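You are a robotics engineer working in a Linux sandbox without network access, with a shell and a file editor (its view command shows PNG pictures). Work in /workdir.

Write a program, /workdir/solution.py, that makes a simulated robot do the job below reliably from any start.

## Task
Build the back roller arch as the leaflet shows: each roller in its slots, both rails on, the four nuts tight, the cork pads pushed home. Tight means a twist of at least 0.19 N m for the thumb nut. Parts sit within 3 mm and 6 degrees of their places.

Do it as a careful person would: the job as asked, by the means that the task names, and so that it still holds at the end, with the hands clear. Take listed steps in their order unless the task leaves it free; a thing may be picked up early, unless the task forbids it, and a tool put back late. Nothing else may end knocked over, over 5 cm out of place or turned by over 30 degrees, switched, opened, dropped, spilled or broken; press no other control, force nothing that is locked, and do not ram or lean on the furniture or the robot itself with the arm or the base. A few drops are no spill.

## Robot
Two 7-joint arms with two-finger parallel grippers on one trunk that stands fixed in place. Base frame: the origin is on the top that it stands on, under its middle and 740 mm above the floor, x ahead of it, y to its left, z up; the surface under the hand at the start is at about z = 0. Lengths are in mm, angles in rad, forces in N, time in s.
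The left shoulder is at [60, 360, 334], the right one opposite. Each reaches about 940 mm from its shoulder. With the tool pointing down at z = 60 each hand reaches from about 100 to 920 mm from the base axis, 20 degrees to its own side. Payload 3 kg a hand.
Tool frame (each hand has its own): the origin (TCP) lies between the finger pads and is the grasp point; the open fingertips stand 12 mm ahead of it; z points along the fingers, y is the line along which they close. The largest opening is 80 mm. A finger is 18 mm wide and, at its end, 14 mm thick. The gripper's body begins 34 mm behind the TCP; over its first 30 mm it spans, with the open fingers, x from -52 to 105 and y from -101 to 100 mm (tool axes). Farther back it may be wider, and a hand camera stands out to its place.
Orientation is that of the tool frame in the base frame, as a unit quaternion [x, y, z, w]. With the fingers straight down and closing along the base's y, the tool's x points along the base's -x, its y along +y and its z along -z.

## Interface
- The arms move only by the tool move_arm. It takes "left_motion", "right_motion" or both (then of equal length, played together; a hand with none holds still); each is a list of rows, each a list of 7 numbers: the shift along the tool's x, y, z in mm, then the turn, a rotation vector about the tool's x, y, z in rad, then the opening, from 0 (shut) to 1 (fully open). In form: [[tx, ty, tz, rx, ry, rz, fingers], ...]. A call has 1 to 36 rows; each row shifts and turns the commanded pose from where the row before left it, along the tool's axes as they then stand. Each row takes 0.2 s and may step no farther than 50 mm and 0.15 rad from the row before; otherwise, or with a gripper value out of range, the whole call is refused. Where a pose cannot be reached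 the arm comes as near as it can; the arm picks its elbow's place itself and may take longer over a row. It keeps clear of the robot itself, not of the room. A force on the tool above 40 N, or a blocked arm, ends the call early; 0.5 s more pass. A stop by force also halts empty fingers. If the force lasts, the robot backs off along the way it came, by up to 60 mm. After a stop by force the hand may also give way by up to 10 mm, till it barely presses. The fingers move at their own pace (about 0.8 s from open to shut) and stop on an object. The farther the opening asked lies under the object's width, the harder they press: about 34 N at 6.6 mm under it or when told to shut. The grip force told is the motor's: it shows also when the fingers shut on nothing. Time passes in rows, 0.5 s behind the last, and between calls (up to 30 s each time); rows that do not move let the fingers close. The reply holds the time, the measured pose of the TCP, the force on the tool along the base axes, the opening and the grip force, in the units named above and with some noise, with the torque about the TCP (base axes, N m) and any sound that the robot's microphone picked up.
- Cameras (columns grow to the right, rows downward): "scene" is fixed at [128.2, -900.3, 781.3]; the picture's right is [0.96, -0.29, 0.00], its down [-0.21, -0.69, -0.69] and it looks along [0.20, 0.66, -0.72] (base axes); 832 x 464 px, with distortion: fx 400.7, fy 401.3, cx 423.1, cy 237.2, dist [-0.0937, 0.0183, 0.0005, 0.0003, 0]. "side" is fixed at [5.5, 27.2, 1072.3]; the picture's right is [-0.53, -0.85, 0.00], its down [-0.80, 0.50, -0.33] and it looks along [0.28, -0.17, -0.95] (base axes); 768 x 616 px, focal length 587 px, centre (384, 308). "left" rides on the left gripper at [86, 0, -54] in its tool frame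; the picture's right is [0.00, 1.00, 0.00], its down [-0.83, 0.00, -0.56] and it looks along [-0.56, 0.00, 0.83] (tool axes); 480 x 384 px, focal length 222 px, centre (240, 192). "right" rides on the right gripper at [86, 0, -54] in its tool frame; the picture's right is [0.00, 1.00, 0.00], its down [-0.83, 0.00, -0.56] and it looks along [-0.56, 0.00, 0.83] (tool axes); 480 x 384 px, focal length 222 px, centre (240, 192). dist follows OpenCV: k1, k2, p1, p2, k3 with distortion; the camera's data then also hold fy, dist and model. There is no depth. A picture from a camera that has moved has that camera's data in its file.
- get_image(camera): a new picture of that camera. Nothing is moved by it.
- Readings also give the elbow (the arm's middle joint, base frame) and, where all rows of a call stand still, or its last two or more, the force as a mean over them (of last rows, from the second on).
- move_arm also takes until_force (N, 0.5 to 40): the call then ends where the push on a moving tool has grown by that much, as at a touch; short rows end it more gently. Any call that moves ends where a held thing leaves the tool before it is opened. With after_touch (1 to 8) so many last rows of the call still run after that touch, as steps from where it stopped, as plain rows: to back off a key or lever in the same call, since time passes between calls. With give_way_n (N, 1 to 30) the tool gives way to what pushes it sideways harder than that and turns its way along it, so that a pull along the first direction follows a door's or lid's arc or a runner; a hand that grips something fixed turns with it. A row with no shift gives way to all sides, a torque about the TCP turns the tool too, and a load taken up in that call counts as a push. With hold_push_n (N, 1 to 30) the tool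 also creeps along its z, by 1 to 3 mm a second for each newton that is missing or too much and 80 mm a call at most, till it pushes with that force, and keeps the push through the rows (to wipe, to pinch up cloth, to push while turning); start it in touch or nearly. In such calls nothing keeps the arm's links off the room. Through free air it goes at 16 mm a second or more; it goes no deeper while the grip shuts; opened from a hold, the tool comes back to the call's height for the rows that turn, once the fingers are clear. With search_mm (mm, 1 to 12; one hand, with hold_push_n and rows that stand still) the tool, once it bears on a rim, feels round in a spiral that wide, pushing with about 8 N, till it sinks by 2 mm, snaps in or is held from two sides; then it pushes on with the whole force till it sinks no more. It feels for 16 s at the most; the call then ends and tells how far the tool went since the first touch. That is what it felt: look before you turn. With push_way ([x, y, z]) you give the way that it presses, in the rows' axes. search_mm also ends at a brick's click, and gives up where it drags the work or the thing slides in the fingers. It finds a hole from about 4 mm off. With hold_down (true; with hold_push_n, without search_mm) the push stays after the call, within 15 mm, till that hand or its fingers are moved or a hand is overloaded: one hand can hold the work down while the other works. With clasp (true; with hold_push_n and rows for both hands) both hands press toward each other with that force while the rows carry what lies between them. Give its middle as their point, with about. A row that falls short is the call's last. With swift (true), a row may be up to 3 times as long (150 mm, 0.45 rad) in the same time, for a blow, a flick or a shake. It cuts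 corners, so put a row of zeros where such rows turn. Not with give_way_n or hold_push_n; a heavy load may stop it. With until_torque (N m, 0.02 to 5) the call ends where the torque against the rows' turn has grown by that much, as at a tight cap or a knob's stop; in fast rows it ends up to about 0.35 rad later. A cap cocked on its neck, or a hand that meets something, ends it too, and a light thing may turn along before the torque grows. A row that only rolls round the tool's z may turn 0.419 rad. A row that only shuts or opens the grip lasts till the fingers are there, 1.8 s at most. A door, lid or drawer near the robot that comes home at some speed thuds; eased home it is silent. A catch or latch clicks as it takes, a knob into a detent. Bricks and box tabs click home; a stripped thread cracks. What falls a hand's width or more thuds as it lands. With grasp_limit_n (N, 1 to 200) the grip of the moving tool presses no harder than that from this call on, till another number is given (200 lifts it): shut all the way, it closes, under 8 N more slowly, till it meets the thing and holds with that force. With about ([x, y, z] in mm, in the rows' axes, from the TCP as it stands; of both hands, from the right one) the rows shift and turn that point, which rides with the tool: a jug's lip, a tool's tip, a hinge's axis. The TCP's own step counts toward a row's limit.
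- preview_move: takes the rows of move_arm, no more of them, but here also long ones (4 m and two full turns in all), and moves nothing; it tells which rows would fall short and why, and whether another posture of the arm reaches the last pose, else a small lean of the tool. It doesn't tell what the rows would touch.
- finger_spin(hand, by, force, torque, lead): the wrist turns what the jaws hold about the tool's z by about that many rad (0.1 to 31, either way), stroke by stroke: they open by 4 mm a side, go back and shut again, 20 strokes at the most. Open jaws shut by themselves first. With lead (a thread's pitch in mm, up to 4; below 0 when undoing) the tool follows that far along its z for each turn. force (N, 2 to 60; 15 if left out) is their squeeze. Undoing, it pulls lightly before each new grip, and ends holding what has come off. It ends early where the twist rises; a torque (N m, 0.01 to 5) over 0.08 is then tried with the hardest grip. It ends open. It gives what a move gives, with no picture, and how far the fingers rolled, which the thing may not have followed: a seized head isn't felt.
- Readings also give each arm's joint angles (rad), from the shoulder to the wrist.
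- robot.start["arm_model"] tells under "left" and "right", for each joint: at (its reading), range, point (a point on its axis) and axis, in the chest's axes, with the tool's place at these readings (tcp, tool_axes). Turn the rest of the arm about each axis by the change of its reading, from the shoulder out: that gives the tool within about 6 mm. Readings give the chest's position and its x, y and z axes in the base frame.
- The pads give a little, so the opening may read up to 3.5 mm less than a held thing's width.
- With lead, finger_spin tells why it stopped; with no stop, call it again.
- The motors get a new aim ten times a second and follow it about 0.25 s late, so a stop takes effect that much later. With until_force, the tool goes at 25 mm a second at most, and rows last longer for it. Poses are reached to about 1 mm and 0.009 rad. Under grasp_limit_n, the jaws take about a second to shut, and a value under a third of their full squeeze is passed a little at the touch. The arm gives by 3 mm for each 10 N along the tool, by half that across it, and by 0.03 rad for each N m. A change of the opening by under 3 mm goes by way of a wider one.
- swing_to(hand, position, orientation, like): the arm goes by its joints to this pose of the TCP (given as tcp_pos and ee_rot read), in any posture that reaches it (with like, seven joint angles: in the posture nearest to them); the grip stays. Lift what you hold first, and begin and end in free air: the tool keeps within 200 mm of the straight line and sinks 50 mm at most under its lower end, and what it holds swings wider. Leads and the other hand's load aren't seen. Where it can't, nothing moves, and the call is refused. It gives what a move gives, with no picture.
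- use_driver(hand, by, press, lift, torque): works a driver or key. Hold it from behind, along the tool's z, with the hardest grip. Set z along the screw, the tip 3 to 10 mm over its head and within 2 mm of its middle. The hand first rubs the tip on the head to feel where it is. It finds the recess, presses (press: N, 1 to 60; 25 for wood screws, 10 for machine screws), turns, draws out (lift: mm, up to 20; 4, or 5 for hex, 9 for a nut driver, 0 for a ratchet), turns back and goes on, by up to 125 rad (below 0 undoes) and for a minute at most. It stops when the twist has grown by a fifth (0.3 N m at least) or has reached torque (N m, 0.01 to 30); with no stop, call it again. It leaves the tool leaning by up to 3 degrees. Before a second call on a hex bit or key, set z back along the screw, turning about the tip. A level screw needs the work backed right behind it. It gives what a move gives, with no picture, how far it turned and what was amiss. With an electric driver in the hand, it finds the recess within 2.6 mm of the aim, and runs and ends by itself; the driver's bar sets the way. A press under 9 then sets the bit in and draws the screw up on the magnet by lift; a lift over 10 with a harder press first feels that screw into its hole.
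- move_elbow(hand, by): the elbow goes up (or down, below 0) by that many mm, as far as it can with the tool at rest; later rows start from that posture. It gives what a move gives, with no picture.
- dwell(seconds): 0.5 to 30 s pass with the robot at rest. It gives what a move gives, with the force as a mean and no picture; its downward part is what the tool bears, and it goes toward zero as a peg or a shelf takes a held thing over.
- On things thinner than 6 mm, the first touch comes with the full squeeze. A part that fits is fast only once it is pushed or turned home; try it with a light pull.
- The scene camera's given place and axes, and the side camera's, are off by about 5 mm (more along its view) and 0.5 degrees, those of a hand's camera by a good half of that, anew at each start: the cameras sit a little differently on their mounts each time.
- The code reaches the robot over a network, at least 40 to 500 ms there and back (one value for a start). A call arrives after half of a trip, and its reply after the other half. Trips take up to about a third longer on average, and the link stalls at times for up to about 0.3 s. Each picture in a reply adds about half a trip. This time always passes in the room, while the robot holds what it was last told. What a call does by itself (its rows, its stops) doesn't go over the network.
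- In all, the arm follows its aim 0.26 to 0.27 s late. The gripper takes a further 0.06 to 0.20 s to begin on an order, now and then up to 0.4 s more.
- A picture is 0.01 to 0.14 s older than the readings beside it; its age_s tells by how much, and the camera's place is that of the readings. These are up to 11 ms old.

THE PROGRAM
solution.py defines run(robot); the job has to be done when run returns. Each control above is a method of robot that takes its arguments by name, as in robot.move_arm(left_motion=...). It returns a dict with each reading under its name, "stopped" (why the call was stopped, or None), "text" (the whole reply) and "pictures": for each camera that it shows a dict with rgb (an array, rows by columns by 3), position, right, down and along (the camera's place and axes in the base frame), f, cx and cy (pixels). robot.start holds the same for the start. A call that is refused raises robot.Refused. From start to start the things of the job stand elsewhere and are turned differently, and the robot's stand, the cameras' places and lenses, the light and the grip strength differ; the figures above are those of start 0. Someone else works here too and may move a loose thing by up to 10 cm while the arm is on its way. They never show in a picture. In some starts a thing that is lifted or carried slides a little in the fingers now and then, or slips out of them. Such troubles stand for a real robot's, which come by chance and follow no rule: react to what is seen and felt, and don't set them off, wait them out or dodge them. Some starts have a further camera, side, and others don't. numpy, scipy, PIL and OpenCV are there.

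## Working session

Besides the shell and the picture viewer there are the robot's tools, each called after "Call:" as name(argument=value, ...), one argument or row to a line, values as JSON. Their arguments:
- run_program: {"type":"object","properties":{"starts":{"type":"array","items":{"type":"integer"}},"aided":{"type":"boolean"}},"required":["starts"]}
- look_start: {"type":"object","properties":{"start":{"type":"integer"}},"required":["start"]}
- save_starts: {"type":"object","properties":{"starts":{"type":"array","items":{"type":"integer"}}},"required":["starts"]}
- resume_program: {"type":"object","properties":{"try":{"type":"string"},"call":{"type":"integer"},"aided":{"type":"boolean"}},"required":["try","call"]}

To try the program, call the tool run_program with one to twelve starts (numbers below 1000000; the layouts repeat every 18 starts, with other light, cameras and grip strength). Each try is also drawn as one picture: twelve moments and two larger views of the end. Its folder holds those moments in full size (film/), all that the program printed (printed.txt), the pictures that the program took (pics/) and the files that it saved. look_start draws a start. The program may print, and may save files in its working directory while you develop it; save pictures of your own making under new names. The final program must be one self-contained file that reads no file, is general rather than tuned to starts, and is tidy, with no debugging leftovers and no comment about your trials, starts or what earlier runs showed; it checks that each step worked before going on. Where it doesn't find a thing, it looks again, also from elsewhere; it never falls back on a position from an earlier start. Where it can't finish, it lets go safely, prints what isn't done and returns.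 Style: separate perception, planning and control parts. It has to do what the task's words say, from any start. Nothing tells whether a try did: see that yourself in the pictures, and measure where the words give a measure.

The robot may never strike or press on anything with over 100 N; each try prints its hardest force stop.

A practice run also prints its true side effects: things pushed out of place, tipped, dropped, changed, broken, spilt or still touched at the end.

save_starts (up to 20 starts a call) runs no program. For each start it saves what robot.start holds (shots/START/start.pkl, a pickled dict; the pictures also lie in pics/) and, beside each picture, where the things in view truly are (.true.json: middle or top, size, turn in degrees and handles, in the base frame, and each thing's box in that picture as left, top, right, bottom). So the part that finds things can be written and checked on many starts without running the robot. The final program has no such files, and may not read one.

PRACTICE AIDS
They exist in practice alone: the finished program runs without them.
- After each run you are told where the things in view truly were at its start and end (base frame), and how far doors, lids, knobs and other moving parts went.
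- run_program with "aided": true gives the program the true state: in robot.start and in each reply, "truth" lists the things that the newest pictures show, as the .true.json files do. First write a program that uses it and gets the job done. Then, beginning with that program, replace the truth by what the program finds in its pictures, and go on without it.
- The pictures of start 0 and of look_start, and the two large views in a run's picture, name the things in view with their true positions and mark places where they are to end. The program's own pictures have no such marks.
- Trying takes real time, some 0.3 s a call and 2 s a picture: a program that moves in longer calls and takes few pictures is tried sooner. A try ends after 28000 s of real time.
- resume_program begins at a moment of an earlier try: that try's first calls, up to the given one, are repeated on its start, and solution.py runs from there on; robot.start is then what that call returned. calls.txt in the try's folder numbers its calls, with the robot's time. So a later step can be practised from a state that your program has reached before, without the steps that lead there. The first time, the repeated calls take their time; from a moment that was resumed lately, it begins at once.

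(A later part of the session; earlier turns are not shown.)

Call:
run_program(
  starts=[90,91,94,81,82,84,85,86,87,88,89,78],
  aided=true,
)

```text
start 90: the program ran to its end; ended at 1395 s after 825 calls; force stops 0; side effects: none; picture: runs/026_start90/film.png
truly, at the start (base frame, mm): arch frame middle [348.0, -170.0, 37.0], turned -88.0 degrees; smooth roller middle [275.0, 159.0, 24.0], turned -90.0 degrees; ridged roller middle [275.0, 215.0, 24.0], turned -90.0 degrees; ball roller middle [275.0, -463.0, 24.0], turned -94.0 degrees; ridged roller middle [272.0, -518.0, 24.0], turned -94.0 degrees; ball roller middle [275.0, 103.0, 24.0], turned -90.0 degrees; ridged roller middle [265.0, -630.0, 24.0], turned -94.0 degrees; smooth roller middle [228.0, -224.0, 18.0], turned 175.0 degrees; curved rail middle [134.0, -98.0, 26.0], turned -91.0 degrees; cork pad middle [347.0, 288.0, 14.0], turned 86.0 degrees; curved rail middle [465.0, -180.0, 26.0], turned -90.0 degrees; cork pad middle [449.0, 217.0, 14.0], turned 26.0 degrees; thumb nut middle [421.0, -448.0, 8.0], turned 95.0 degrees; thumb nut middle [433.0, -521.0, 8.0], turned 73.0 degrees; thumb nut middle [598.0, -417.0, 8.0], turned -152.0 degrees; thumb nut middle [487.0, -432.0, 8.0], turned -139.0 degrees
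truly, at the end (base frame, mm): arch frame middle [348.0, -171.0, 37.0], turned -88.0 degrees; smooth roller middle [345.0, -52.0, 37.0], turned -88.0 degrees; ridged roller middle [346.0, -92.0, 54.0], turned 92.0 degrees; ball roller middle [350.0, -210.0, 65.0], turned 91.0 degrees; ridged roller middle [350.0, -251.0, 54.0], turned -89.0 degrees; ball roller middle [348.0, -132.0, 64.0], turned -88.0 degrees; ridged roller middle [349.0, -171.0, 68.0], turned -88.0 degrees; smooth roller middle [352.0, -291.0, 37.0], turned 91.0 degrees; curved rail middle [414.0, -170.0, 56.0], turned 92.0 degrees; cork pad middle [343.0, -4.0, 40.0], turned 91.0 degrees; curved rail middle [283.0, -173.0, 56.0], turned -89.0 degrees; cork pad middle [352.0, -338.0, 40.0], turned 91.0 degrees; thumb nut middle [410.0, -4.0, 44.0], turned 160.0 degrees; thumb nut middle [418.0, -335.0, 44.0], turned -26.0 degrees; thumb nut middle [286.0, -339.0, 44.0], turned 43.0 degrees; thumb nut middle [278.0, -7.0, 44.0], turned -30.0 degrees
The arch is built.

start 91: the program ran to its end; ended at 1967 s after 1082 calls; force stops 0; side effects: none; picture: runs/026_start91/film.png
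truly, at the start (base frame, mm): arch frame middle [350.0, -178.0, 37.0], turned -93.0 degrees; smooth roller middle [279.0, 110.0, 24.0], turned -83.0 degrees; ridged roller middle [273.0, 166.0, 24.0], turned -83.0 degrees; ball roller middle [295.0, -421.0, 24.0], turned -90.0 degrees; ridged roller middle [295.0, -477.0, 24.0], turned -90.0 degrees; ball roller middle [590.0, 174.0, 17.0], turned -16.0 degrees; ridged roller middle [295.0, -589.0, 24.0], turned -90.0 degrees; smooth roller middle [290.0, -681.0, 18.0], turned 116.0 degrees; curved rail middle [119.0, -40.0, 26.0], turned 76.0 degrees; cork pad middle [472.0, 126.0, 14.0], turned -116.0 degrees; curved rail middle [478.0, -166.0, 26.0], turned -93.0 degrees; cork pad middle [466.0, 242.0, 14.0], turned -87.0 degrees; thumb nut middle [439.0, -544.0, 8.0], turned -71.0 degrees; thumb nut middle [158.0, -288.0, 8.0], turned -61.0 degrees; thumb nut middle [411.0, -437.0, 8.0], turned -47.0 degrees; thumb nut middle [592.0, -462.0, 8.0], turned 164.0 degrees
truly, at the end (base frame, mm): arch frame middle [351.0, -178.0, 37.0], turned -93.0 degrees; smooth roller middle [357.0, -59.0, 37.0], turned 87.0 degrees; ridged roller middle [356.0, -99.0, 54.0], turned -93.0 degrees; ball roller middle [349.0, -218.0, 65.0], turned -93.0 degrees; ridged roller middle [347.0, -257.0, 54.0], turned -93.0 degrees; ball roller middle [353.0, -138.0, 64.0], turned 87.0 degrees; ridged roller middle [350.0, -178.0, 68.0], turned 87.0 degrees; smooth roller middle [343.0, -298.0, 37.0], turned 87.0 degrees; curved rail middle [416.0, -182.0, 56.0], turned 87.0 degrees; cork pad middle [472.0, 126.0, 14.0], turned -116.0 degrees; curved rail middle [284.0, -175.0, 56.0], turned -93.0 degrees; cork pad middle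 [466.0, 242.0, 14.0], turned -87.0 degrees; thumb nut middle [407.0, -347.0, 44.0], turned 99.0 degrees; thumb nut middle [594.0, 122.0, 13.0], turned 134.0 degrees; thumb nut middle [294.0, -9.0, 44.0], turned -145.0 degrees; thumb nut middle [426.0, -16.0, 44.0], turned 122.0 degrees
Setback: a smooth roller slipped out of the fingers.
Setback: a thumb nut slipped out of the fingers.
Setback: a thumb nut could not be gripped.
Setback: something has been moved.
Setback: no way was found to fetch a thumb nut.
Setback: a thumb nut was not found.
Setback: a thumb nut could not be gripped.
Setback: a thumb nut could not be gripped.
Setback: something has been moved.
Setback: something has been moved.
Setback: something has been moved.
Not done: 1 x thumb nut, 2 x cork pad.

start 94: the program ran to its end; ended at 1401 s after 863 calls; force stops 0; side effects: none; picture: runs/026_start94/film.png
truly, at the start (base frame, mm): arch frame middle [351.0, -95.0, 37.0], turned -94.0 degrees; smooth roller middle [328.0, 261.0, 24.0], turned -85.0 degrees; ridged roller middle [323.0, 316.0, 24.0], turned -85.0 degrees; ball roller middle [295.0, -321.0, 24.0], turned -90.0 degrees; ridged roller middle [295.0, -377.0, 24.0], turned -90.0 degrees; ball roller middle [332.0, 204.0, 24.0], turned -85.0 degrees; ridged roller middle [225.0, -579.0, 18.0], turned 148.0 degrees; smooth roller middle [565.0, -486.0, 18.0], turned -2.0 degrees; curved rail middle [214.0, -67.0, 26.0], turned -86.0 degrees; cork pad middle [455.0, 329.0, 14.0], turned 174.0 degrees; curved rail middle [480.0, -66.0, 26.0], turned -91.0 degrees; cork pad middle [545.0, 297.0, 14.0], turned -36.0 degrees; thumb nut middle [444.0, -406.0, 8.0], turned -94.0 degrees; thumb nut middle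 [615.0, -352.0, 8.0], turned -27.0 degrees; thumb nut middle [147.0, -267.0, 8.0], turned 87.0 degrees; thumb nut middle [421.0, -343.0, 8.0], turned 108.0 degrees
truly, at the end (base frame, mm): arch frame middle [351.0, -96.0, 37.0], turned -94.0 degrees; smooth roller middle [342.0, -215.0, 37.0], turned 86.0 degrees; ridged roller middle [345.0, -176.0, 54.0], turned 86.0 degrees; ball roller middle [354.0, -56.0, 64.0], turned 86.0 degrees; ridged roller middle [356.0, -16.0, 54.0], turned -94.0 degrees; ball roller middle [348.0, -135.0, 64.0], turned 86.0 degrees; ridged roller middle [351.0, -96.0, 68.0], turned -94.0 degrees; smooth roller middle [359.0, 23.0, 37.0], turned -94.0 degrees; curved rail middle [285.0, -92.0, 56.0], turned -94.0 degrees; cork pad middle [455.0, 329.0, 14.0], turned 174.0 degrees; curved rail middle [417.0, -101.0, 56.0], turned 86.0 degrees; cork pad middle [545.0, 297.0, 14.0], turned -36.0 degrees; thumb nut middle [429.0, 65.0, 44.0], turned -20.0 degrees; thumb nut middle [404.0, -267.0, 44.0], turned -80.0 degrees; thumb nut middle [190.0, -123.0, 8.0], turned -171.0 degrees; thumb nut middle [297.0, 74.0, 44.0], turned -142.0 degrees
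Setback: the frame or the part in the fingers has shifted.
Setback: a rail would not go onto its seat.
Setback: a thumb nut would not go onto its seat.
Setback: a thumb nut slipped out of the fingers.
Setback: no way was found to fetch a thumb nut.
Setback: no way was found to fetch a thumb nut.
Setback: no way was found to fetch a thumb nut.
Setback: no way was found to fetch a thumb nut.
Setback: no way was found to fetch a thumb nut.
Setback: no way was found to fetch a thumb nut.
Setback: no way was found to fetch a thumb nut.
Setback: no way was found to fetch a thumb nut.
Setback: no way was found to fetch a thumb nut.
Not done: 1 x thumb nut, 2 x cork pad.

start 81: the program ran to its end; ended at 1683 s after 823 calls; force stops 0; side effects: none; picture: runs/026_start81/film.png
truly, at the start (base frame, mm): arch frame middle [364.0, -160.0, 37.0], turned -90.0 degrees; smooth roller middle [295.0, 120.0, 24.0], turned -90.0 degrees; ridged roller middle [293.0, 237.0, 18.0], turned -100.0 degrees; ball roller middle [298.0, -407.0, 24.0], turned -92.0 degrees; ridged roller middle [296.0, -462.0, 24.0], turned -92.0 degrees; ball roller middle [295.0, 64.0, 24.0], turned -90.0 degrees; ridged roller middle [248.0, -684.0, 18.0], turned 36.0 degrees; smooth roller middle [294.0, -518.0, 24.0], turned -92.0 degrees; curved rail middle [184.0, -245.0, 26.0], turned -90.0 degrees; cork pad middle [523.0, 75.0, 14.0], turned -88.0 degrees; curved rail middle [473.0, -180.0, 26.0], turned -89.0 degrees; cork pad middle [609.0, 166.0, 14.0], turned -106.0 degrees; thumb nut middle [419.0, -434.0, 8.0], turned -154.0 degrees; thumb nut middle [587.0, -448.0, 8.0], turned 112.0 degrees; thumb nut middle [497.0, -581.0, 8.0], turned 15.0 degrees; thumb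 nut middle [408.0, -519.0, 8.0], turned 71.0 degrees
truly, at the end (base frame, mm): arch frame middle [363.0, -159.0, 37.0], turned -91.0 degrees; smooth roller middle [364.0, -39.0, 37.0], turned -91.0 degrees; ridged roller middle [363.0, -78.0, 54.0], turned -90.0 degrees; ball roller middle [362.0, -199.0, 64.0], turned -91.0 degrees; ridged roller middle [363.0, -158.0, 68.0], turned 89.0 degrees; ball roller middle [363.0, -120.0, 64.0], turned -91.0 degrees; ridged roller middle [362.0, -239.0, 54.0], turned 90.0 degrees; smooth roller middle [361.0, -279.0, 37.0], turned -90.0 degrees; curved rail middle [428.0, -160.0, 56.0], turned -91.0 degrees; cork pad middle [523.0, 75.0, 14.0], turned -88.0 degrees; curved rail middle [296.0, -158.0, 56.0], turned -91.0 degrees; cork pad middle [609.0, 166.0, 14.0], turned -106.0 degrees; thumb nut middle [403.0, -316.0, 34.0], turned 24.0 degrees; thumb nut middle [427.0, -325.0, 49.0], turned -146.0 degrees; thumb nut middle [298.0, 8.0, 44.0], turned 113.0 degrees; thumb nut middle [430.0, 7.0, 44.0], turned 125.0 degrees
Setback: something has been moved.
Setback: something has been moved.
Setback: a thumb nut slipped out of the fingers.
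Setback: a thumb nut does not sit right.
Setback: no way was found to fetch a thumb nut.
Setback: a thumb nut does not sit right.
Setback: a thumb nut could not be lifted.
Setback: no way was found to fetch a thumb nut.
Setback: no way was found to fetch a thumb nut.
Setback: a thumb nut was not found.
Setback: a thumb nut was not found.
Not done: 2 x thumb nut, 2 x cork pad.

start 82: the program ran to its end; ended at 2168 s after 1130 calls; force stops 0; side effects: none; picture: runs/026_start82/film.png
truly, at the start (base frame, mm): arch frame middle [328.0, -157.0, 37.0], turned -90.0 degrees; smooth roller middle [303.0, 130.0, 24.0], turned -92.0 degrees; ridged roller middle [330.0, 284.0, 18.0], turned -93.0 degrees; ball roller middle [310.0, -429.0, 24.0], turned -88.0 degrees; ridged roller middle [312.0, -485.0, 24.0], turned -88.0 degrees; ball roller middle [145.0, 26.0, 17.0], turned 177.0 degrees; ridged roller middle [317.0, -597.0, 24.0], turned -88.0 degrees; smooth roller middle [437.0, -679.0, 18.0], turned 83.0 degrees; curved rail middle [220.0, -180.0, 26.0], turned -89.0 degrees; cork pad middle [426.0, 162.0, 14.0], turned -175.0 degrees; curved rail middle [473.0, -182.0, 26.0], turned -90.0 degrees; cork pad middle [551.0, 100.0, 14.0], turned 85.0 degrees; thumb nut middle [617.0, -449.0, 8.0], turned -165.0 degrees; thumb nut middle [84.0, -475.0, 8.0], turned -131.0 degrees; thumb nut middle [418.0, -376.0, 8.0], turned -176.0 degrees; thumb nut middle [461.0, -468.0, 8.0], turned 25.0 degrees
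truly, at the end (base frame, mm): arch frame middle [327.0, -156.0, 37.0], turned -90.0 degrees; smooth roller middle [328.0, -276.0, 37.0], turned 90.0 degrees; ridged roller middle [328.0, -76.0, 54.0], turned 92.0 degrees; ball roller middle [327.0, -116.0, 65.0], turned 90.0 degrees; ridged roller middle [327.0, -236.0, 54.0], turned -90.0 degrees; ball roller middle [327.0, -196.0, 65.0], turned 90.0 degrees; ridged roller middle [328.0, -156.0, 68.0], turned -90.0 degrees; smooth roller middle [327.0, -37.0, 37.0], turned -90.0 degrees; curved rail middle [393.0, -157.0, 56.0], turned 90.0 degrees; cork pad middle [426.0, 162.0, 14.0], turned -175.0 degrees; curved rail middle [261.0, -157.0, 56.0], turned -90.0 degrees; cork pad middle [551.0, 100.0, 14.0], turned 85.0 degrees; thumb nut middle [261.0, 10.0, 44.0], turned 83.0 degrees; thumb nut middle [393.0, -322.0, 44.0], turned -51.0 degrees; thumb nut middle [447.0, 61.0, 11.0], turned -164.0 degrees; thumb nut middle [393.0, 10.0, 44.0], turned 74.0 degrees
Setback: a ridged roller slipped out of the fingers.
Setback: a smooth roller slipped out of the fingers.
Setback: a thumb nut slipped out of the fingers.
Setback: a thumb nut would not go onto its seat.
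Setback: a thumb nut would not go onto its seat.
Setback: a thumb nut would not go onto its seat.
Setback: a thumb nut could not be gripped.
Setback: no way was found to fetch a thumb nut.
Setback: no way was found to fetch a thumb nut.
Setback: no way was found to fetch a thumb nut.
Setback: no way was found to fetch a thumb nut.
Setback: no way was found to fetch a thumb nut.
Setback: no way was found to fetch a thumb nut.
Setback: no way was found to fetch a thumb nut.
Setback: no way was found to fetch a thumb nut.
Setback: no way was found to fetch a thumb nut.
Setback: no way was found to fetch a thumb nut.
Not done: 1 x thumb nut, 2 x cork pad.

start 84: the program ran to its end; ended at 1307 s after 775 calls; force stops 1, the hardest at 40 N; side effects: none; picture: runs/026_start84/film.png
truly, at the start (base frame, mm): arch frame middle [357.0, -171.0, 37.0], turned -89.0 degrees; smooth roller middle [242.0, 152.0, 24.0], turned -52.0 degrees; ridged roller middle [510.0, 238.0, 18.0], turned 88.0 degrees; ball roller middle [295.0, -401.0, 24.0], turned -90.0 degrees; ridged roller middle [294.0, -456.0, 24.0], turned -90.0 degrees; ball roller middle [276.0, 108.0, 24.0], turned -52.0 degrees; ridged roller middle [194.0, -647.0, 18.0], turned 81.0 degrees; smooth roller middle [294.0, -512.0, 24.0], turned -90.0 degrees; curved rail middle [238.0, -169.0, 26.0], turned -87.0 degrees; cork pad middle [142.0, -138.0, 14.0], turned 177.0 degrees; curved rail middle [484.0, -188.0, 26.0], turned -89.0 degrees; cork pad middle [563.0, 149.0, 14.0], turned 16.0 degrees; thumb nut middle [473.0, -433.0, 8.0], turned -20.0 degrees; thumb nut middle [585.0, -439.0, 8.0], turned -89.0 degrees; thumb nut middle [409.0, -522.0, 8.0], turned 145.0 degrees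; thumb nut middle [463.0, -519.0, 8.0], turned -100.0 degrees
truly, at the end (base frame, mm): arch frame middle [356.0, -172.0, 37.0], turned -89.0 degrees; smooth roller middle [354.0, -53.0, 37.0], turned 91.0 degrees; ridged roller middle [354.0, -93.0, 54.0], turned -89.0 degrees; ball roller middle [357.0, -213.0, 64.0], turned -89.0 degrees; ridged roller middle [356.0, -173.0, 68.0], turned -89.0 degrees; ball roller middle [355.0, -133.0, 64.0], turned -89.0 degrees; ridged roller middle [357.0, -252.0, 54.0], turned -89.0 degrees; smooth roller middle [358.0, -292.0, 37.0], turned -89.0 degrees; curved rail middle [421.0, -172.0, 56.0], turned 91.0 degrees; cork pad middle [358.0, -339.0, 40.0], turned -89.0 degrees; curved rail middle [290.0, -174.0, 56.0], turned -89.0 degrees; cork pad middle [353.0, -6.0, 40.0], turned -89.0 degrees; thumb nut middle [424.0, -337.0, 44.0], turned 50.0 degrees; thumb nut middle [292.0, -339.0, 44.0], turned -84.0 degrees; thumb nut middle [287.0, -7.0, 44.0], turned -144.0 degrees; thumb nut middle [419.0, -5.0, 44.0], turned -32.0 degrees
Setback: no way was found to fetch a ridged roller.
The arch is built.

start 85: the program ran to its end; ended at 1387 s after 833 calls; force stops 0; side effects: none; picture: runs/026_start85/film.png
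truly, at the start (base frame, mm): arch frame middle [325.0, -108.0, 37.0], turned -91.0 degrees; smooth roller middle [295.0, 170.0, 24.0], turned -90.0 degrees; ridged roller middle [287.0, 299.0, 18.0], turned -61.0 degrees; ball roller middle [268.0, -361.0, 24.0], turned -88.0 degrees; ridged roller middle [270.0, -416.0, 24.0], turned -88.0 degrees; ball roller middle [295.0, 113.0, 24.0], turned -90.0 degrees; ridged roller middle [356.0, -627.0, 18.0], turned 121.0 degrees; smooth roller middle [272.0, -472.0, 24.0], turned -88.0 degrees; curved rail middle [148.0, -31.0, 26.0], turned -97.0 degrees; cork pad middle [511.0, 124.0, 14.0], turned -85.0 degrees; curved rail middle [451.0, -154.0, 26.0], turned -91.0 degrees; cork pad middle [641.0, 175.0, 14.0], turned 81.0 degrees; thumb nut middle [421.0, -513.0, 8.0], turned 176.0 degrees; thumb nut middle [575.0, -506.0, 8.0], turned -87.0 degrees; thumb nut middle [402.0, -410.0, 8.0], turned 74.0 degrees; thumb nut middle [396.0, -355.0, 8.0], turned -178.0 degrees
truly, at the end (base frame, mm): arch frame middle [325.0, -108.0, 37.0], turned -91.0 degrees; smooth roller middle [327.0, 12.0, 37.0], turned 89.0 degrees; ridged roller middle [327.0, -28.0, 54.0], turned -91.0 degrees; ball roller middle [325.0, -69.0, 64.0], turned -91.0 degrees; ridged roller middle [325.0, -108.0, 68.0], turned 89.0 degrees; ball roller middle [325.0, -147.0, 64.0], turned 90.0 degrees; ridged roller middle [324.0, -188.0, 54.0], turned 89.0 degrees; smooth roller middle [322.0, -228.0, 37.0], turned 89.0 degrees; curved rail middle [391.0, -109.0, 56.0], turned -91.0 degrees; cork pad middle [327.0, 59.0, 40.0], turned -91.0 degrees; curved rail middle [259.0, -108.0, 56.0], turned -91.0 degrees; cork pad middle [322.0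, -275.0, 40.0], turned -91.0 degrees; thumb nut middle [261.0, 59.0, 44.0], turned 58.0 degrees; thumb nut middle [389.0, -275.0, 44.0], turned 158.0 degrees; thumb nut middle [257.0, -273.0, 44.0], turned -47.0 degrees; thumb nut middle [393.0, 57.0, 44.0], turned 114.0 degrees
The arch is built.

start 86: the program ran to its end; ended at 1329 s after 685 calls; force stops 0; side effects: none; picture: runs/026_start86/film.png
truly, at the start (base frame, mm): arch frame middle [310.0, -180.0, 37.0], turned -79.0 degrees; smooth roller middle [401.0, 253.0, 18.0], turned -95.0 degrees; ridged roller middle [141.0, 153.0, 18.0], turned -17.0 degrees; ball roller middle [290.0, -420.0, 24.0], turned -90.0 degrees; ridged roller middle [290.0, -476.0, 24.0], turned -90.0 degrees; ball roller middle [295.0, 64.0, 24.0], turned -90.0 degrees; ridged roller middle [359.0, -657.0, 18.0], turned -113.0 degrees; smooth roller middle [291.0, -532.0, 24.0], turned -90.0 degrees; curved rail middle [140.0, -137.0, 26.0], turned -85.0 degrees; cork pad middle [462.0, 132.0, 14.0], turned -2.0 degrees; curved rail middle [451.0, -146.0, 26.0], turned -88.0 degrees; cork pad middle [568.0, 139.0, 14.0], turned -160.0 degrees; thumb nut middle [447.0, -565.0, 8.0], turned 138.0 degrees; thumb nut middle [402.0, -466.0, 8.0], turned -52.0 degrees; thumb nut middle [462.0, -434.0, 8.0], turned 163.0 degrees; thumb nut middle [494.0, -495.0, 8.0], turned -79.0 degrees
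truly, at the end (base frame, mm): arch frame middle [309.0, -181.0, 37.0], turned -80.0 degrees; smooth roller middle [330.0, -299.0, 37.0], turned 100.0 degrees; ridged roller middle [308.0, -181.0, 68.0], turned -79.0 degrees; ball roller middle [316.0, -221.0, 64.0], turned -80.0 degrees; ridged roller middle [323.0, -260.0, 54.0], turned -80.0 degrees; ball roller middle [301.0, -141.0, 64.0], turned 100.0 degrees; ridged roller middle [295.0, -103.0, 54.0], turned -80.0 degrees; smooth roller middle [287.0, -63.0, 37.0], turned 100.0 degrees; curved rail middle [244.0, -194.0, 56.0], turned 100.0 degrees; cork pad middle [339.0, -345.0, 40.0], turned 100.0 degrees; curved rail middle [374.0, -169.0, 56.0], turned -80.0 degrees; cork pad middle [278.0, -17.0, 40.0], turned 101.0 degrees; thumb nut middle [274.0, -356.0, 44.0], turned 29.0 degrees; thumb nut middle [214.0, -30.0, 44.0], turned 48.0 degrees; thumb nut middle [344.0, -6.0, 44.0], turned -135.0 degrees; thumb nut middle [404.0, -332.0, 44.0], turned -153.0 degrees
Setback: the frame or the part in the fingers has shifted.
The arch is built.

start 87: the program ran to its end; ended at 1301 s after 753 calls; force stops 1, the hardest at 40 N; side effects: none; picture: runs/026_start87/film.png
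truly, at the start (base frame, mm): arch frame middle [348.0, -285.0, 37.0], turned -89.0 degrees; smooth roller middle [243.0, 19.0, 24.0], turned -95.0 degrees; ridged roller middle [259.0, 133.0, 18.0], turned -179.0 degrees; ball roller middle [295.0, -521.0, 24.0], turned -90.0 degrees; ridged roller middle [295.0, -577.0, 24.0], turned -90.0 degrees; ball roller middle [238.0, -37.0, 24.0], turned -95.0 degrees; ridged roller middle [212.0, -790.0, 18.0], turned 133.0 degrees; smooth roller middle [295.0, -633.0, 24.0], turned -90.0 degrees; curved rail middle [191.0, -301.0, 26.0], turned -98.0 degrees; cork pad middle [392.0, -37.0, 14.0], turned -98.0 degrees; curved rail middle [462.0, -294.0, 26.0], turned -88.0 degrees; cork pad middle [514.0, 53.0, 14.0], turned 61.0 degrees; thumb nut middle [482.0, -567.0, 8.0], turned -10.0 degrees; thumb nut middle [413.0, -594.0, 8.0], turned 123.0 degrees; thumb nut middle [424.0, -519.0, 8.0], turned 110.0 degrees; thumb nut middle [541.0, -573.0, 8.0], turned -18.0 degrees
truly, at the end (base frame, mm): arch frame middle [348.0, -285.0, 37.0], turned -89.0 degrees; smooth roller middle [351.0, -405.0, 37.0], turned 92.0 degrees; ridged roller middle [348.0, -285.0, 68.0], turned -88.0 degrees; ball roller middle [350.0, -325.0, 64.0], turned -89.0 degrees; ridged roller middle [350.0, -365.0, 54.0], turned -89.0 degrees; ball roller middle [347.0, -244.0, 64.0], turned 91.0 degrees; ridged roller middle [346.0, -205.0, 54.0], turned 92.0 degrees; smooth roller middle [346.0, -166.0, 37.0], turned 91.0 degrees; curved rail middle [415.0, -284.0, 56.0], turned 91.0 degrees; cork pad middle [353.0, -452.0, 40.0], turned 92.0 degrees; curved rail middle [283.0, -288.0, 56.0], turned -89.0 degrees; cork pad middle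 [344.0, -118.0, 40.0], turned -89.0 degrees; thumb nut middle [410.0, -118.0, 44.0], turned 45.0 degrees; thumb nut middle [419.0, -449.0, 44.0], turned 4.0 degrees; thumb nut middle [278.0, -121.0, 44.0], turned -109.0 degrees; thumb nut middle [287.0, -453.0, 44.0], turned 120.0 degrees
The arch is built.

start 88: the program ran to its end; ended at 1281 s after 709 calls; force stops 0; side effects: none; picture: runs/026_start88/film.png
truly, at the start (base frame, mm): arch frame middle [331.0, -184.0, 37.0], turned -88.0 degrees; smooth roller middle [231.0, 106.0, 24.0], turned -98.0 degrees; ridged roller middle [77.0, -188.0, 18.0], turned 141.0 degrees; ball roller middle [301.0, -410.0, 24.0], turned -89.0 degrees; ridged roller middle [303.0, -466.0, 24.0], turned -89.0 degrees; ball roller middle [224.0, 50.0, 24.0], turned -98.0 degrees; ridged roller middle [212.0, -642.0, 18.0], turned -97.0 degrees; smooth roller middle [304.0, -522.0, 24.0], turned -89.0 degrees; curved rail middle [214.0, -181.0, 26.0], turned -92.0 degrees; cork pad middle [422.0, 86.0, 14.0], turned -110.0 degrees; curved rail middle [454.0, -200.0, 26.0], turned -88.0 degrees; cork pad middle [534.0, 186.0, 14.0], turned 162.0 degrees; thumb nut middle [443.0, -468.0, 8.0], turned -68.0 degrees; thumb nut middle [635.0, -422.0, 8.0], turned 95.0 degrees; thumb nut middle [418.0, -536.0, 8.0], turned 50.0 degrees; thumb nut middle [533.0, -484.0, 8.0], turned -165.0 degrees
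truly, at the end (base frame, mm): arch frame middle [332.0, -184.0, 37.0], turned -88.0 degrees; smooth roller middle [327.0, -65.0, 37.0], turned -88.0 degrees; ridged roller middle [329.0, -104.0, 54.0], turned -88.0 degrees; ball roller middle [333.0, -224.0, 64.0], turned -88.0 degrees; ridged roller middle [335.0, -264.0, 54.0], turned -88.0 degrees; ball roller middle [331.0, -145.0, 64.0], turned -88.0 degrees; ridged roller middle [331.0, -184.0, 68.0], turned -88.0 degrees; smooth roller middle [337.0, -304.0, 37.0], turned -88.0 degrees; curved rail middle [266.0, -188.0, 56.0], turned -88.0 degrees; cork pad middle [339.0, -351.0, 40.0], turned 92.0 degrees; curved rail middle [398.0, -181.0, 56.0], turned -88.0 degrees; cork pad middle [325.0, -17.0, 40.0], turned -88.0 degrees; thumb nut middle [404.0, -348.0, 44.0], turned -179.0 degrees; thumb nut middle [272.0, -353.0, 44.0], turned -147.0 degrees; thumb nut middle [259.0, -21.0, 44.0], turned 145.0 degrees; thumb nut middle [391.0, -16.0, 44.0], turned -111.0 degrees
The arch is built.

start 89: the program ran to its end; ended at 1397 s after 839 calls; force stops 0; side effects: none; picture: runs/026_start89/film.png
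truly, at the start (base frame, mm): arch frame middle [337.0, -180.0, 37.0], turned -85.0 degrees; smooth roller middle [268.0, 126.0, 24.0], turned -83.0 degrees; ridged roller middle [298.0, 243.0, 18.0], turned -56.0 degrees; ball roller middle [276.0, -433.0, 24.0], turned -91.0 degrees; ridged roller middle [275.0, -488.0, 24.0], turned -91.0 degrees; ball roller middle [114.0, -116.0, 17.0], turned 171.0 degrees; ridged roller middle [274.0, -665.0, 18.0], turned 138.0 degrees; smooth roller middle [273.0, -544.0, 24.0], turned -91.0 degrees; curved rail middle [203.0, -210.0, 26.0], turned -90.0 degrees; cork pad middle [424.0, 77.0, 14.0], turned 133.0 degrees; curved rail middle [477.0, -180.0, 26.0], turned -90.0 degrees; cork pad middle [466.0, 179.0, 14.0], turned 66.0 degrees; thumb nut middle [528.0, -463.0, 8.0], turned -158.0 degrees; thumb nut middle [479.0, -462.0, 8.0], turned 165.0 degrees; thumb nut middle [535.0, -524.0, 8.0], turned -22.0 degrees; thumb nut middle [401.0, -474.0, 8.0], turned -122.0 degrees
truly, at the end (base frame, mm): arch frame middle [336.0, -180.0, 37.0], turned -85.0 degrees; smooth roller middle [326.0, -61.0, 37.0], turned -85.0 degrees; ridged roller middle [342.0, -259.0, 54.0], turned 96.0 degrees; ball roller middle [340.0, -219.0, 64.0], turned 95.0 degrees; ridged roller middle [329.0, -100.0, 54.0], turned -85.0 degrees; ball roller middle [333.0, -140.0, 64.0], turned 95.0 degrees; ridged roller middle [336.0, -180.0, 68.0], turned 95.0 degrees; smooth roller middle [347.0, -299.0, 37.0], turned -85.0 degrees; curved rail middle [402.0, -175.0, 56.0], turned 95.0 degrees; cork pad middle [351.0, -346.0, 40.0], turned -85.0 degrees; curved rail middle [271.0, -186.0, 56.0], turned -85.0 degrees; cork pad middle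 [321.0, -13.0, 40.0], turned -85.0 degrees; thumb nut middle [285.0, -351.0, 44.0], turned -17.0 degrees; thumb nut middle [387.0, -9.0, 44.0], turned -138.0 degrees; thumb nut middle [256.0, -20.0, 44.0], turned -118.0 degrees; thumb nut middle [416.0, -339.0, 44.0], turned 128.0 degrees
Setback: something has been moved.
The arch is built.

start 78: the program ran to its end; ended at 1472 s after 866 calls; force stops 0; side effects: none; picture: runs/026_start78/film.png
truly, at the start (base frame, mm): arch frame middle [326.0, -287.0, 37.0], turned -89.0 degrees; smooth roller middle [290.0, 40.0, 24.0], turned -90.0 degrees; ridged roller middle [305.0, 130.0, 18.0], turned 138.0 degrees; ball roller middle [289.0, -517.0, 24.0], turned -91.0 degrees; ridged roller middle [288.0, -572.0, 24.0], turned -91.0 degrees; ball roller middle [56.0, -129.0, 17.0], turned 2.0 degrees; ridged roller middle [386.0, -782.0, 18.0], turned -29.0 degrees; smooth roller middle [287.0, -628.0, 24.0], turned -91.0 degrees; curved rail middle [195.0, -276.0, 26.0], turned -82.0 degrees; cork pad middle [435.0, -36.0, 14.0], turned 119.0 degrees; curved rail middle [432.0, -315.0, 26.0], turned -91.0 degrees; cork pad middle [589.0, 91.0, 14.0], turned -87.0 degrees; thumb nut middle [492.0, -613.0, 8.0], turned -161.0 degrees; thumb nut middle [111.0, -488.0, 8.0], turned 74.0 degrees; thumb nut middle [491.0, -550.0, 8.0], turned 40.0 degrees; thumb nut middle [438.0, -633.0, 8.0], turned -13.0 degrees
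truly, at the end (base frame, mm): arch frame middle [326.0, -288.0, 37.0], turned -89.0 degrees; smooth roller middle [325.0, -168.0, 37.0], turned -90.0 degrees; ridged roller middle [326.0, -287.0, 68.0], turned -90.0 degrees; ball roller middle [326.0, -328.0, 64.0], turned -90.0 degrees; ridged roller middle [326.0, -367.0, 54.0], turned -90.0 degrees; ball roller middle [325.0, -247.0, 64.0], turned 90.0 degrees; ridged roller middle [325.0, -208.0, 54.0], turned -90.0 degrees; smooth roller middle [327.0, -407.0, 37.0], turned -90.0 degrees; curved rail middle [261.0, -288.0, 56.0], turned -89.0 degrees; cork pad middle [325.0, -121.0, 40.0], turned 91.0 degrees; curved rail middle [392.0, -287.0, 56.0], turned 91.0 degrees; cork pad middle [328.0, -455.0, 40.0], turned -89.0 degrees; thumb nut middle [394.0, -453.0, 44.0], turned 109.0 degrees; thumb nut middle [262.0, -454.0, 44.0], turned -13.0 degrees; thumb nut middle [391.0, -121.0, 44.0], turned 95.0 degrees; thumb nut middle [259.0, -122.0, 44.0], turned 91.0 degrees
Setback: a rail slipped out of the fingers.
The arch is built.
```

```bash
cd /workdir; ls; ls src dev; wc -l src/*; ls runs* | tail -40; cat dev/lg.sh
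```

```text
build.sh
dev
pics
runs
shots
solution.py
src
start0
tmp
dev:
all.sh
base0.py
base1.py
ed.py
exp1.py
exp2.py
exp3.py
fit0.py
fitframe.py
kin0.py
lg.sh
lib.py
pics.py
probe.py
survey_run.py
t1.py
t10.py
t11.py
t12.py
t13.py
t14.py
t15.py
t16.py
t17.py
t18.py
t19.py
t2.py
t20.py
t21.py
t22.py
t23.py
t24.py
t25.py
t26.py
t27.py
t28.py
t29.py
t3.py
t30.py
t31.py
t32.py
t33.py
t34.py
t35.py
t36.py
t37.py
t38.py
t39.py
t4.py
t40.py
t41.py
t42.py
t43.py
t44.py
t5.py
t6.py
t7.py
t8.py
t9.py
trace.py

src:
00_head.py
10_geometry.py
20_parts.py
30_robot.py
40_perception.py
50_planning.py
55_grips.py
60_control.py
70_skills.py
80_job.py
    26 src/00_head.py
   182 src/10_geometry.py
   149 src/20_parts.py
   121 src/30_robot.py
   557 src/40_perception.py
   218 src/50_planning.py
   329 src/55_grips.py
   239 src/60_control.py
   304 src/70_skills.py
   137 src/80_job.py
  2262 total
014_start18
015_start40
015_start45
015_start50
015_start52
016_start40
017_start50
018_start50
019_start50
020_start54
020_start57
020_start60
020_start65
021_start54
021_start57
021_start60
021_start65
022_start72
022_start73
022_start74
022_start76
022_start77
022_start79
022_start80
022_start83
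023_start1
024_start1
025_start1
026_start78
026_start81
026_start82
026_start84
026_start85
026_start86
026_start87
026_start88
026_start89
026_start90
026_start91
026_start94
#!/bin/bash
# lg.sh run from to [m]: merged log between call numbers
d=$(ls -d /workdir/runs/$1); ( grep -v "${X:- cand }" $d/log.txt; [ -n "$4" ] && sed 's/ [0-9.]*s\( \|$\)/ /; s/the commanded pose.*//; s/stopped in row/STOP/; s/the force on the tool//; s/, /,/g' $d/moves.txt ) | awk -v a=$2 -v b=$3 '{n=substr($2,2)+0; if(n>=a&&n<=b) print n, ($3~/^(move_|swing|finge)/?0:1), $0}' | sort -s -n -k1,1 -k2,2 | cut -d' ' -f4- | sed 's/ roller//; s/thumb //; s/cork //; s/ -\?0.0 -\?0.0>/>/g; s/  */ /g; s/Transfer //; s/ col [0-9.]* spr/ s/; s/ yaw -\?0.[0-4] tilt 0//; s/moved //' | cut -c1-${W:-170} | uniq
```

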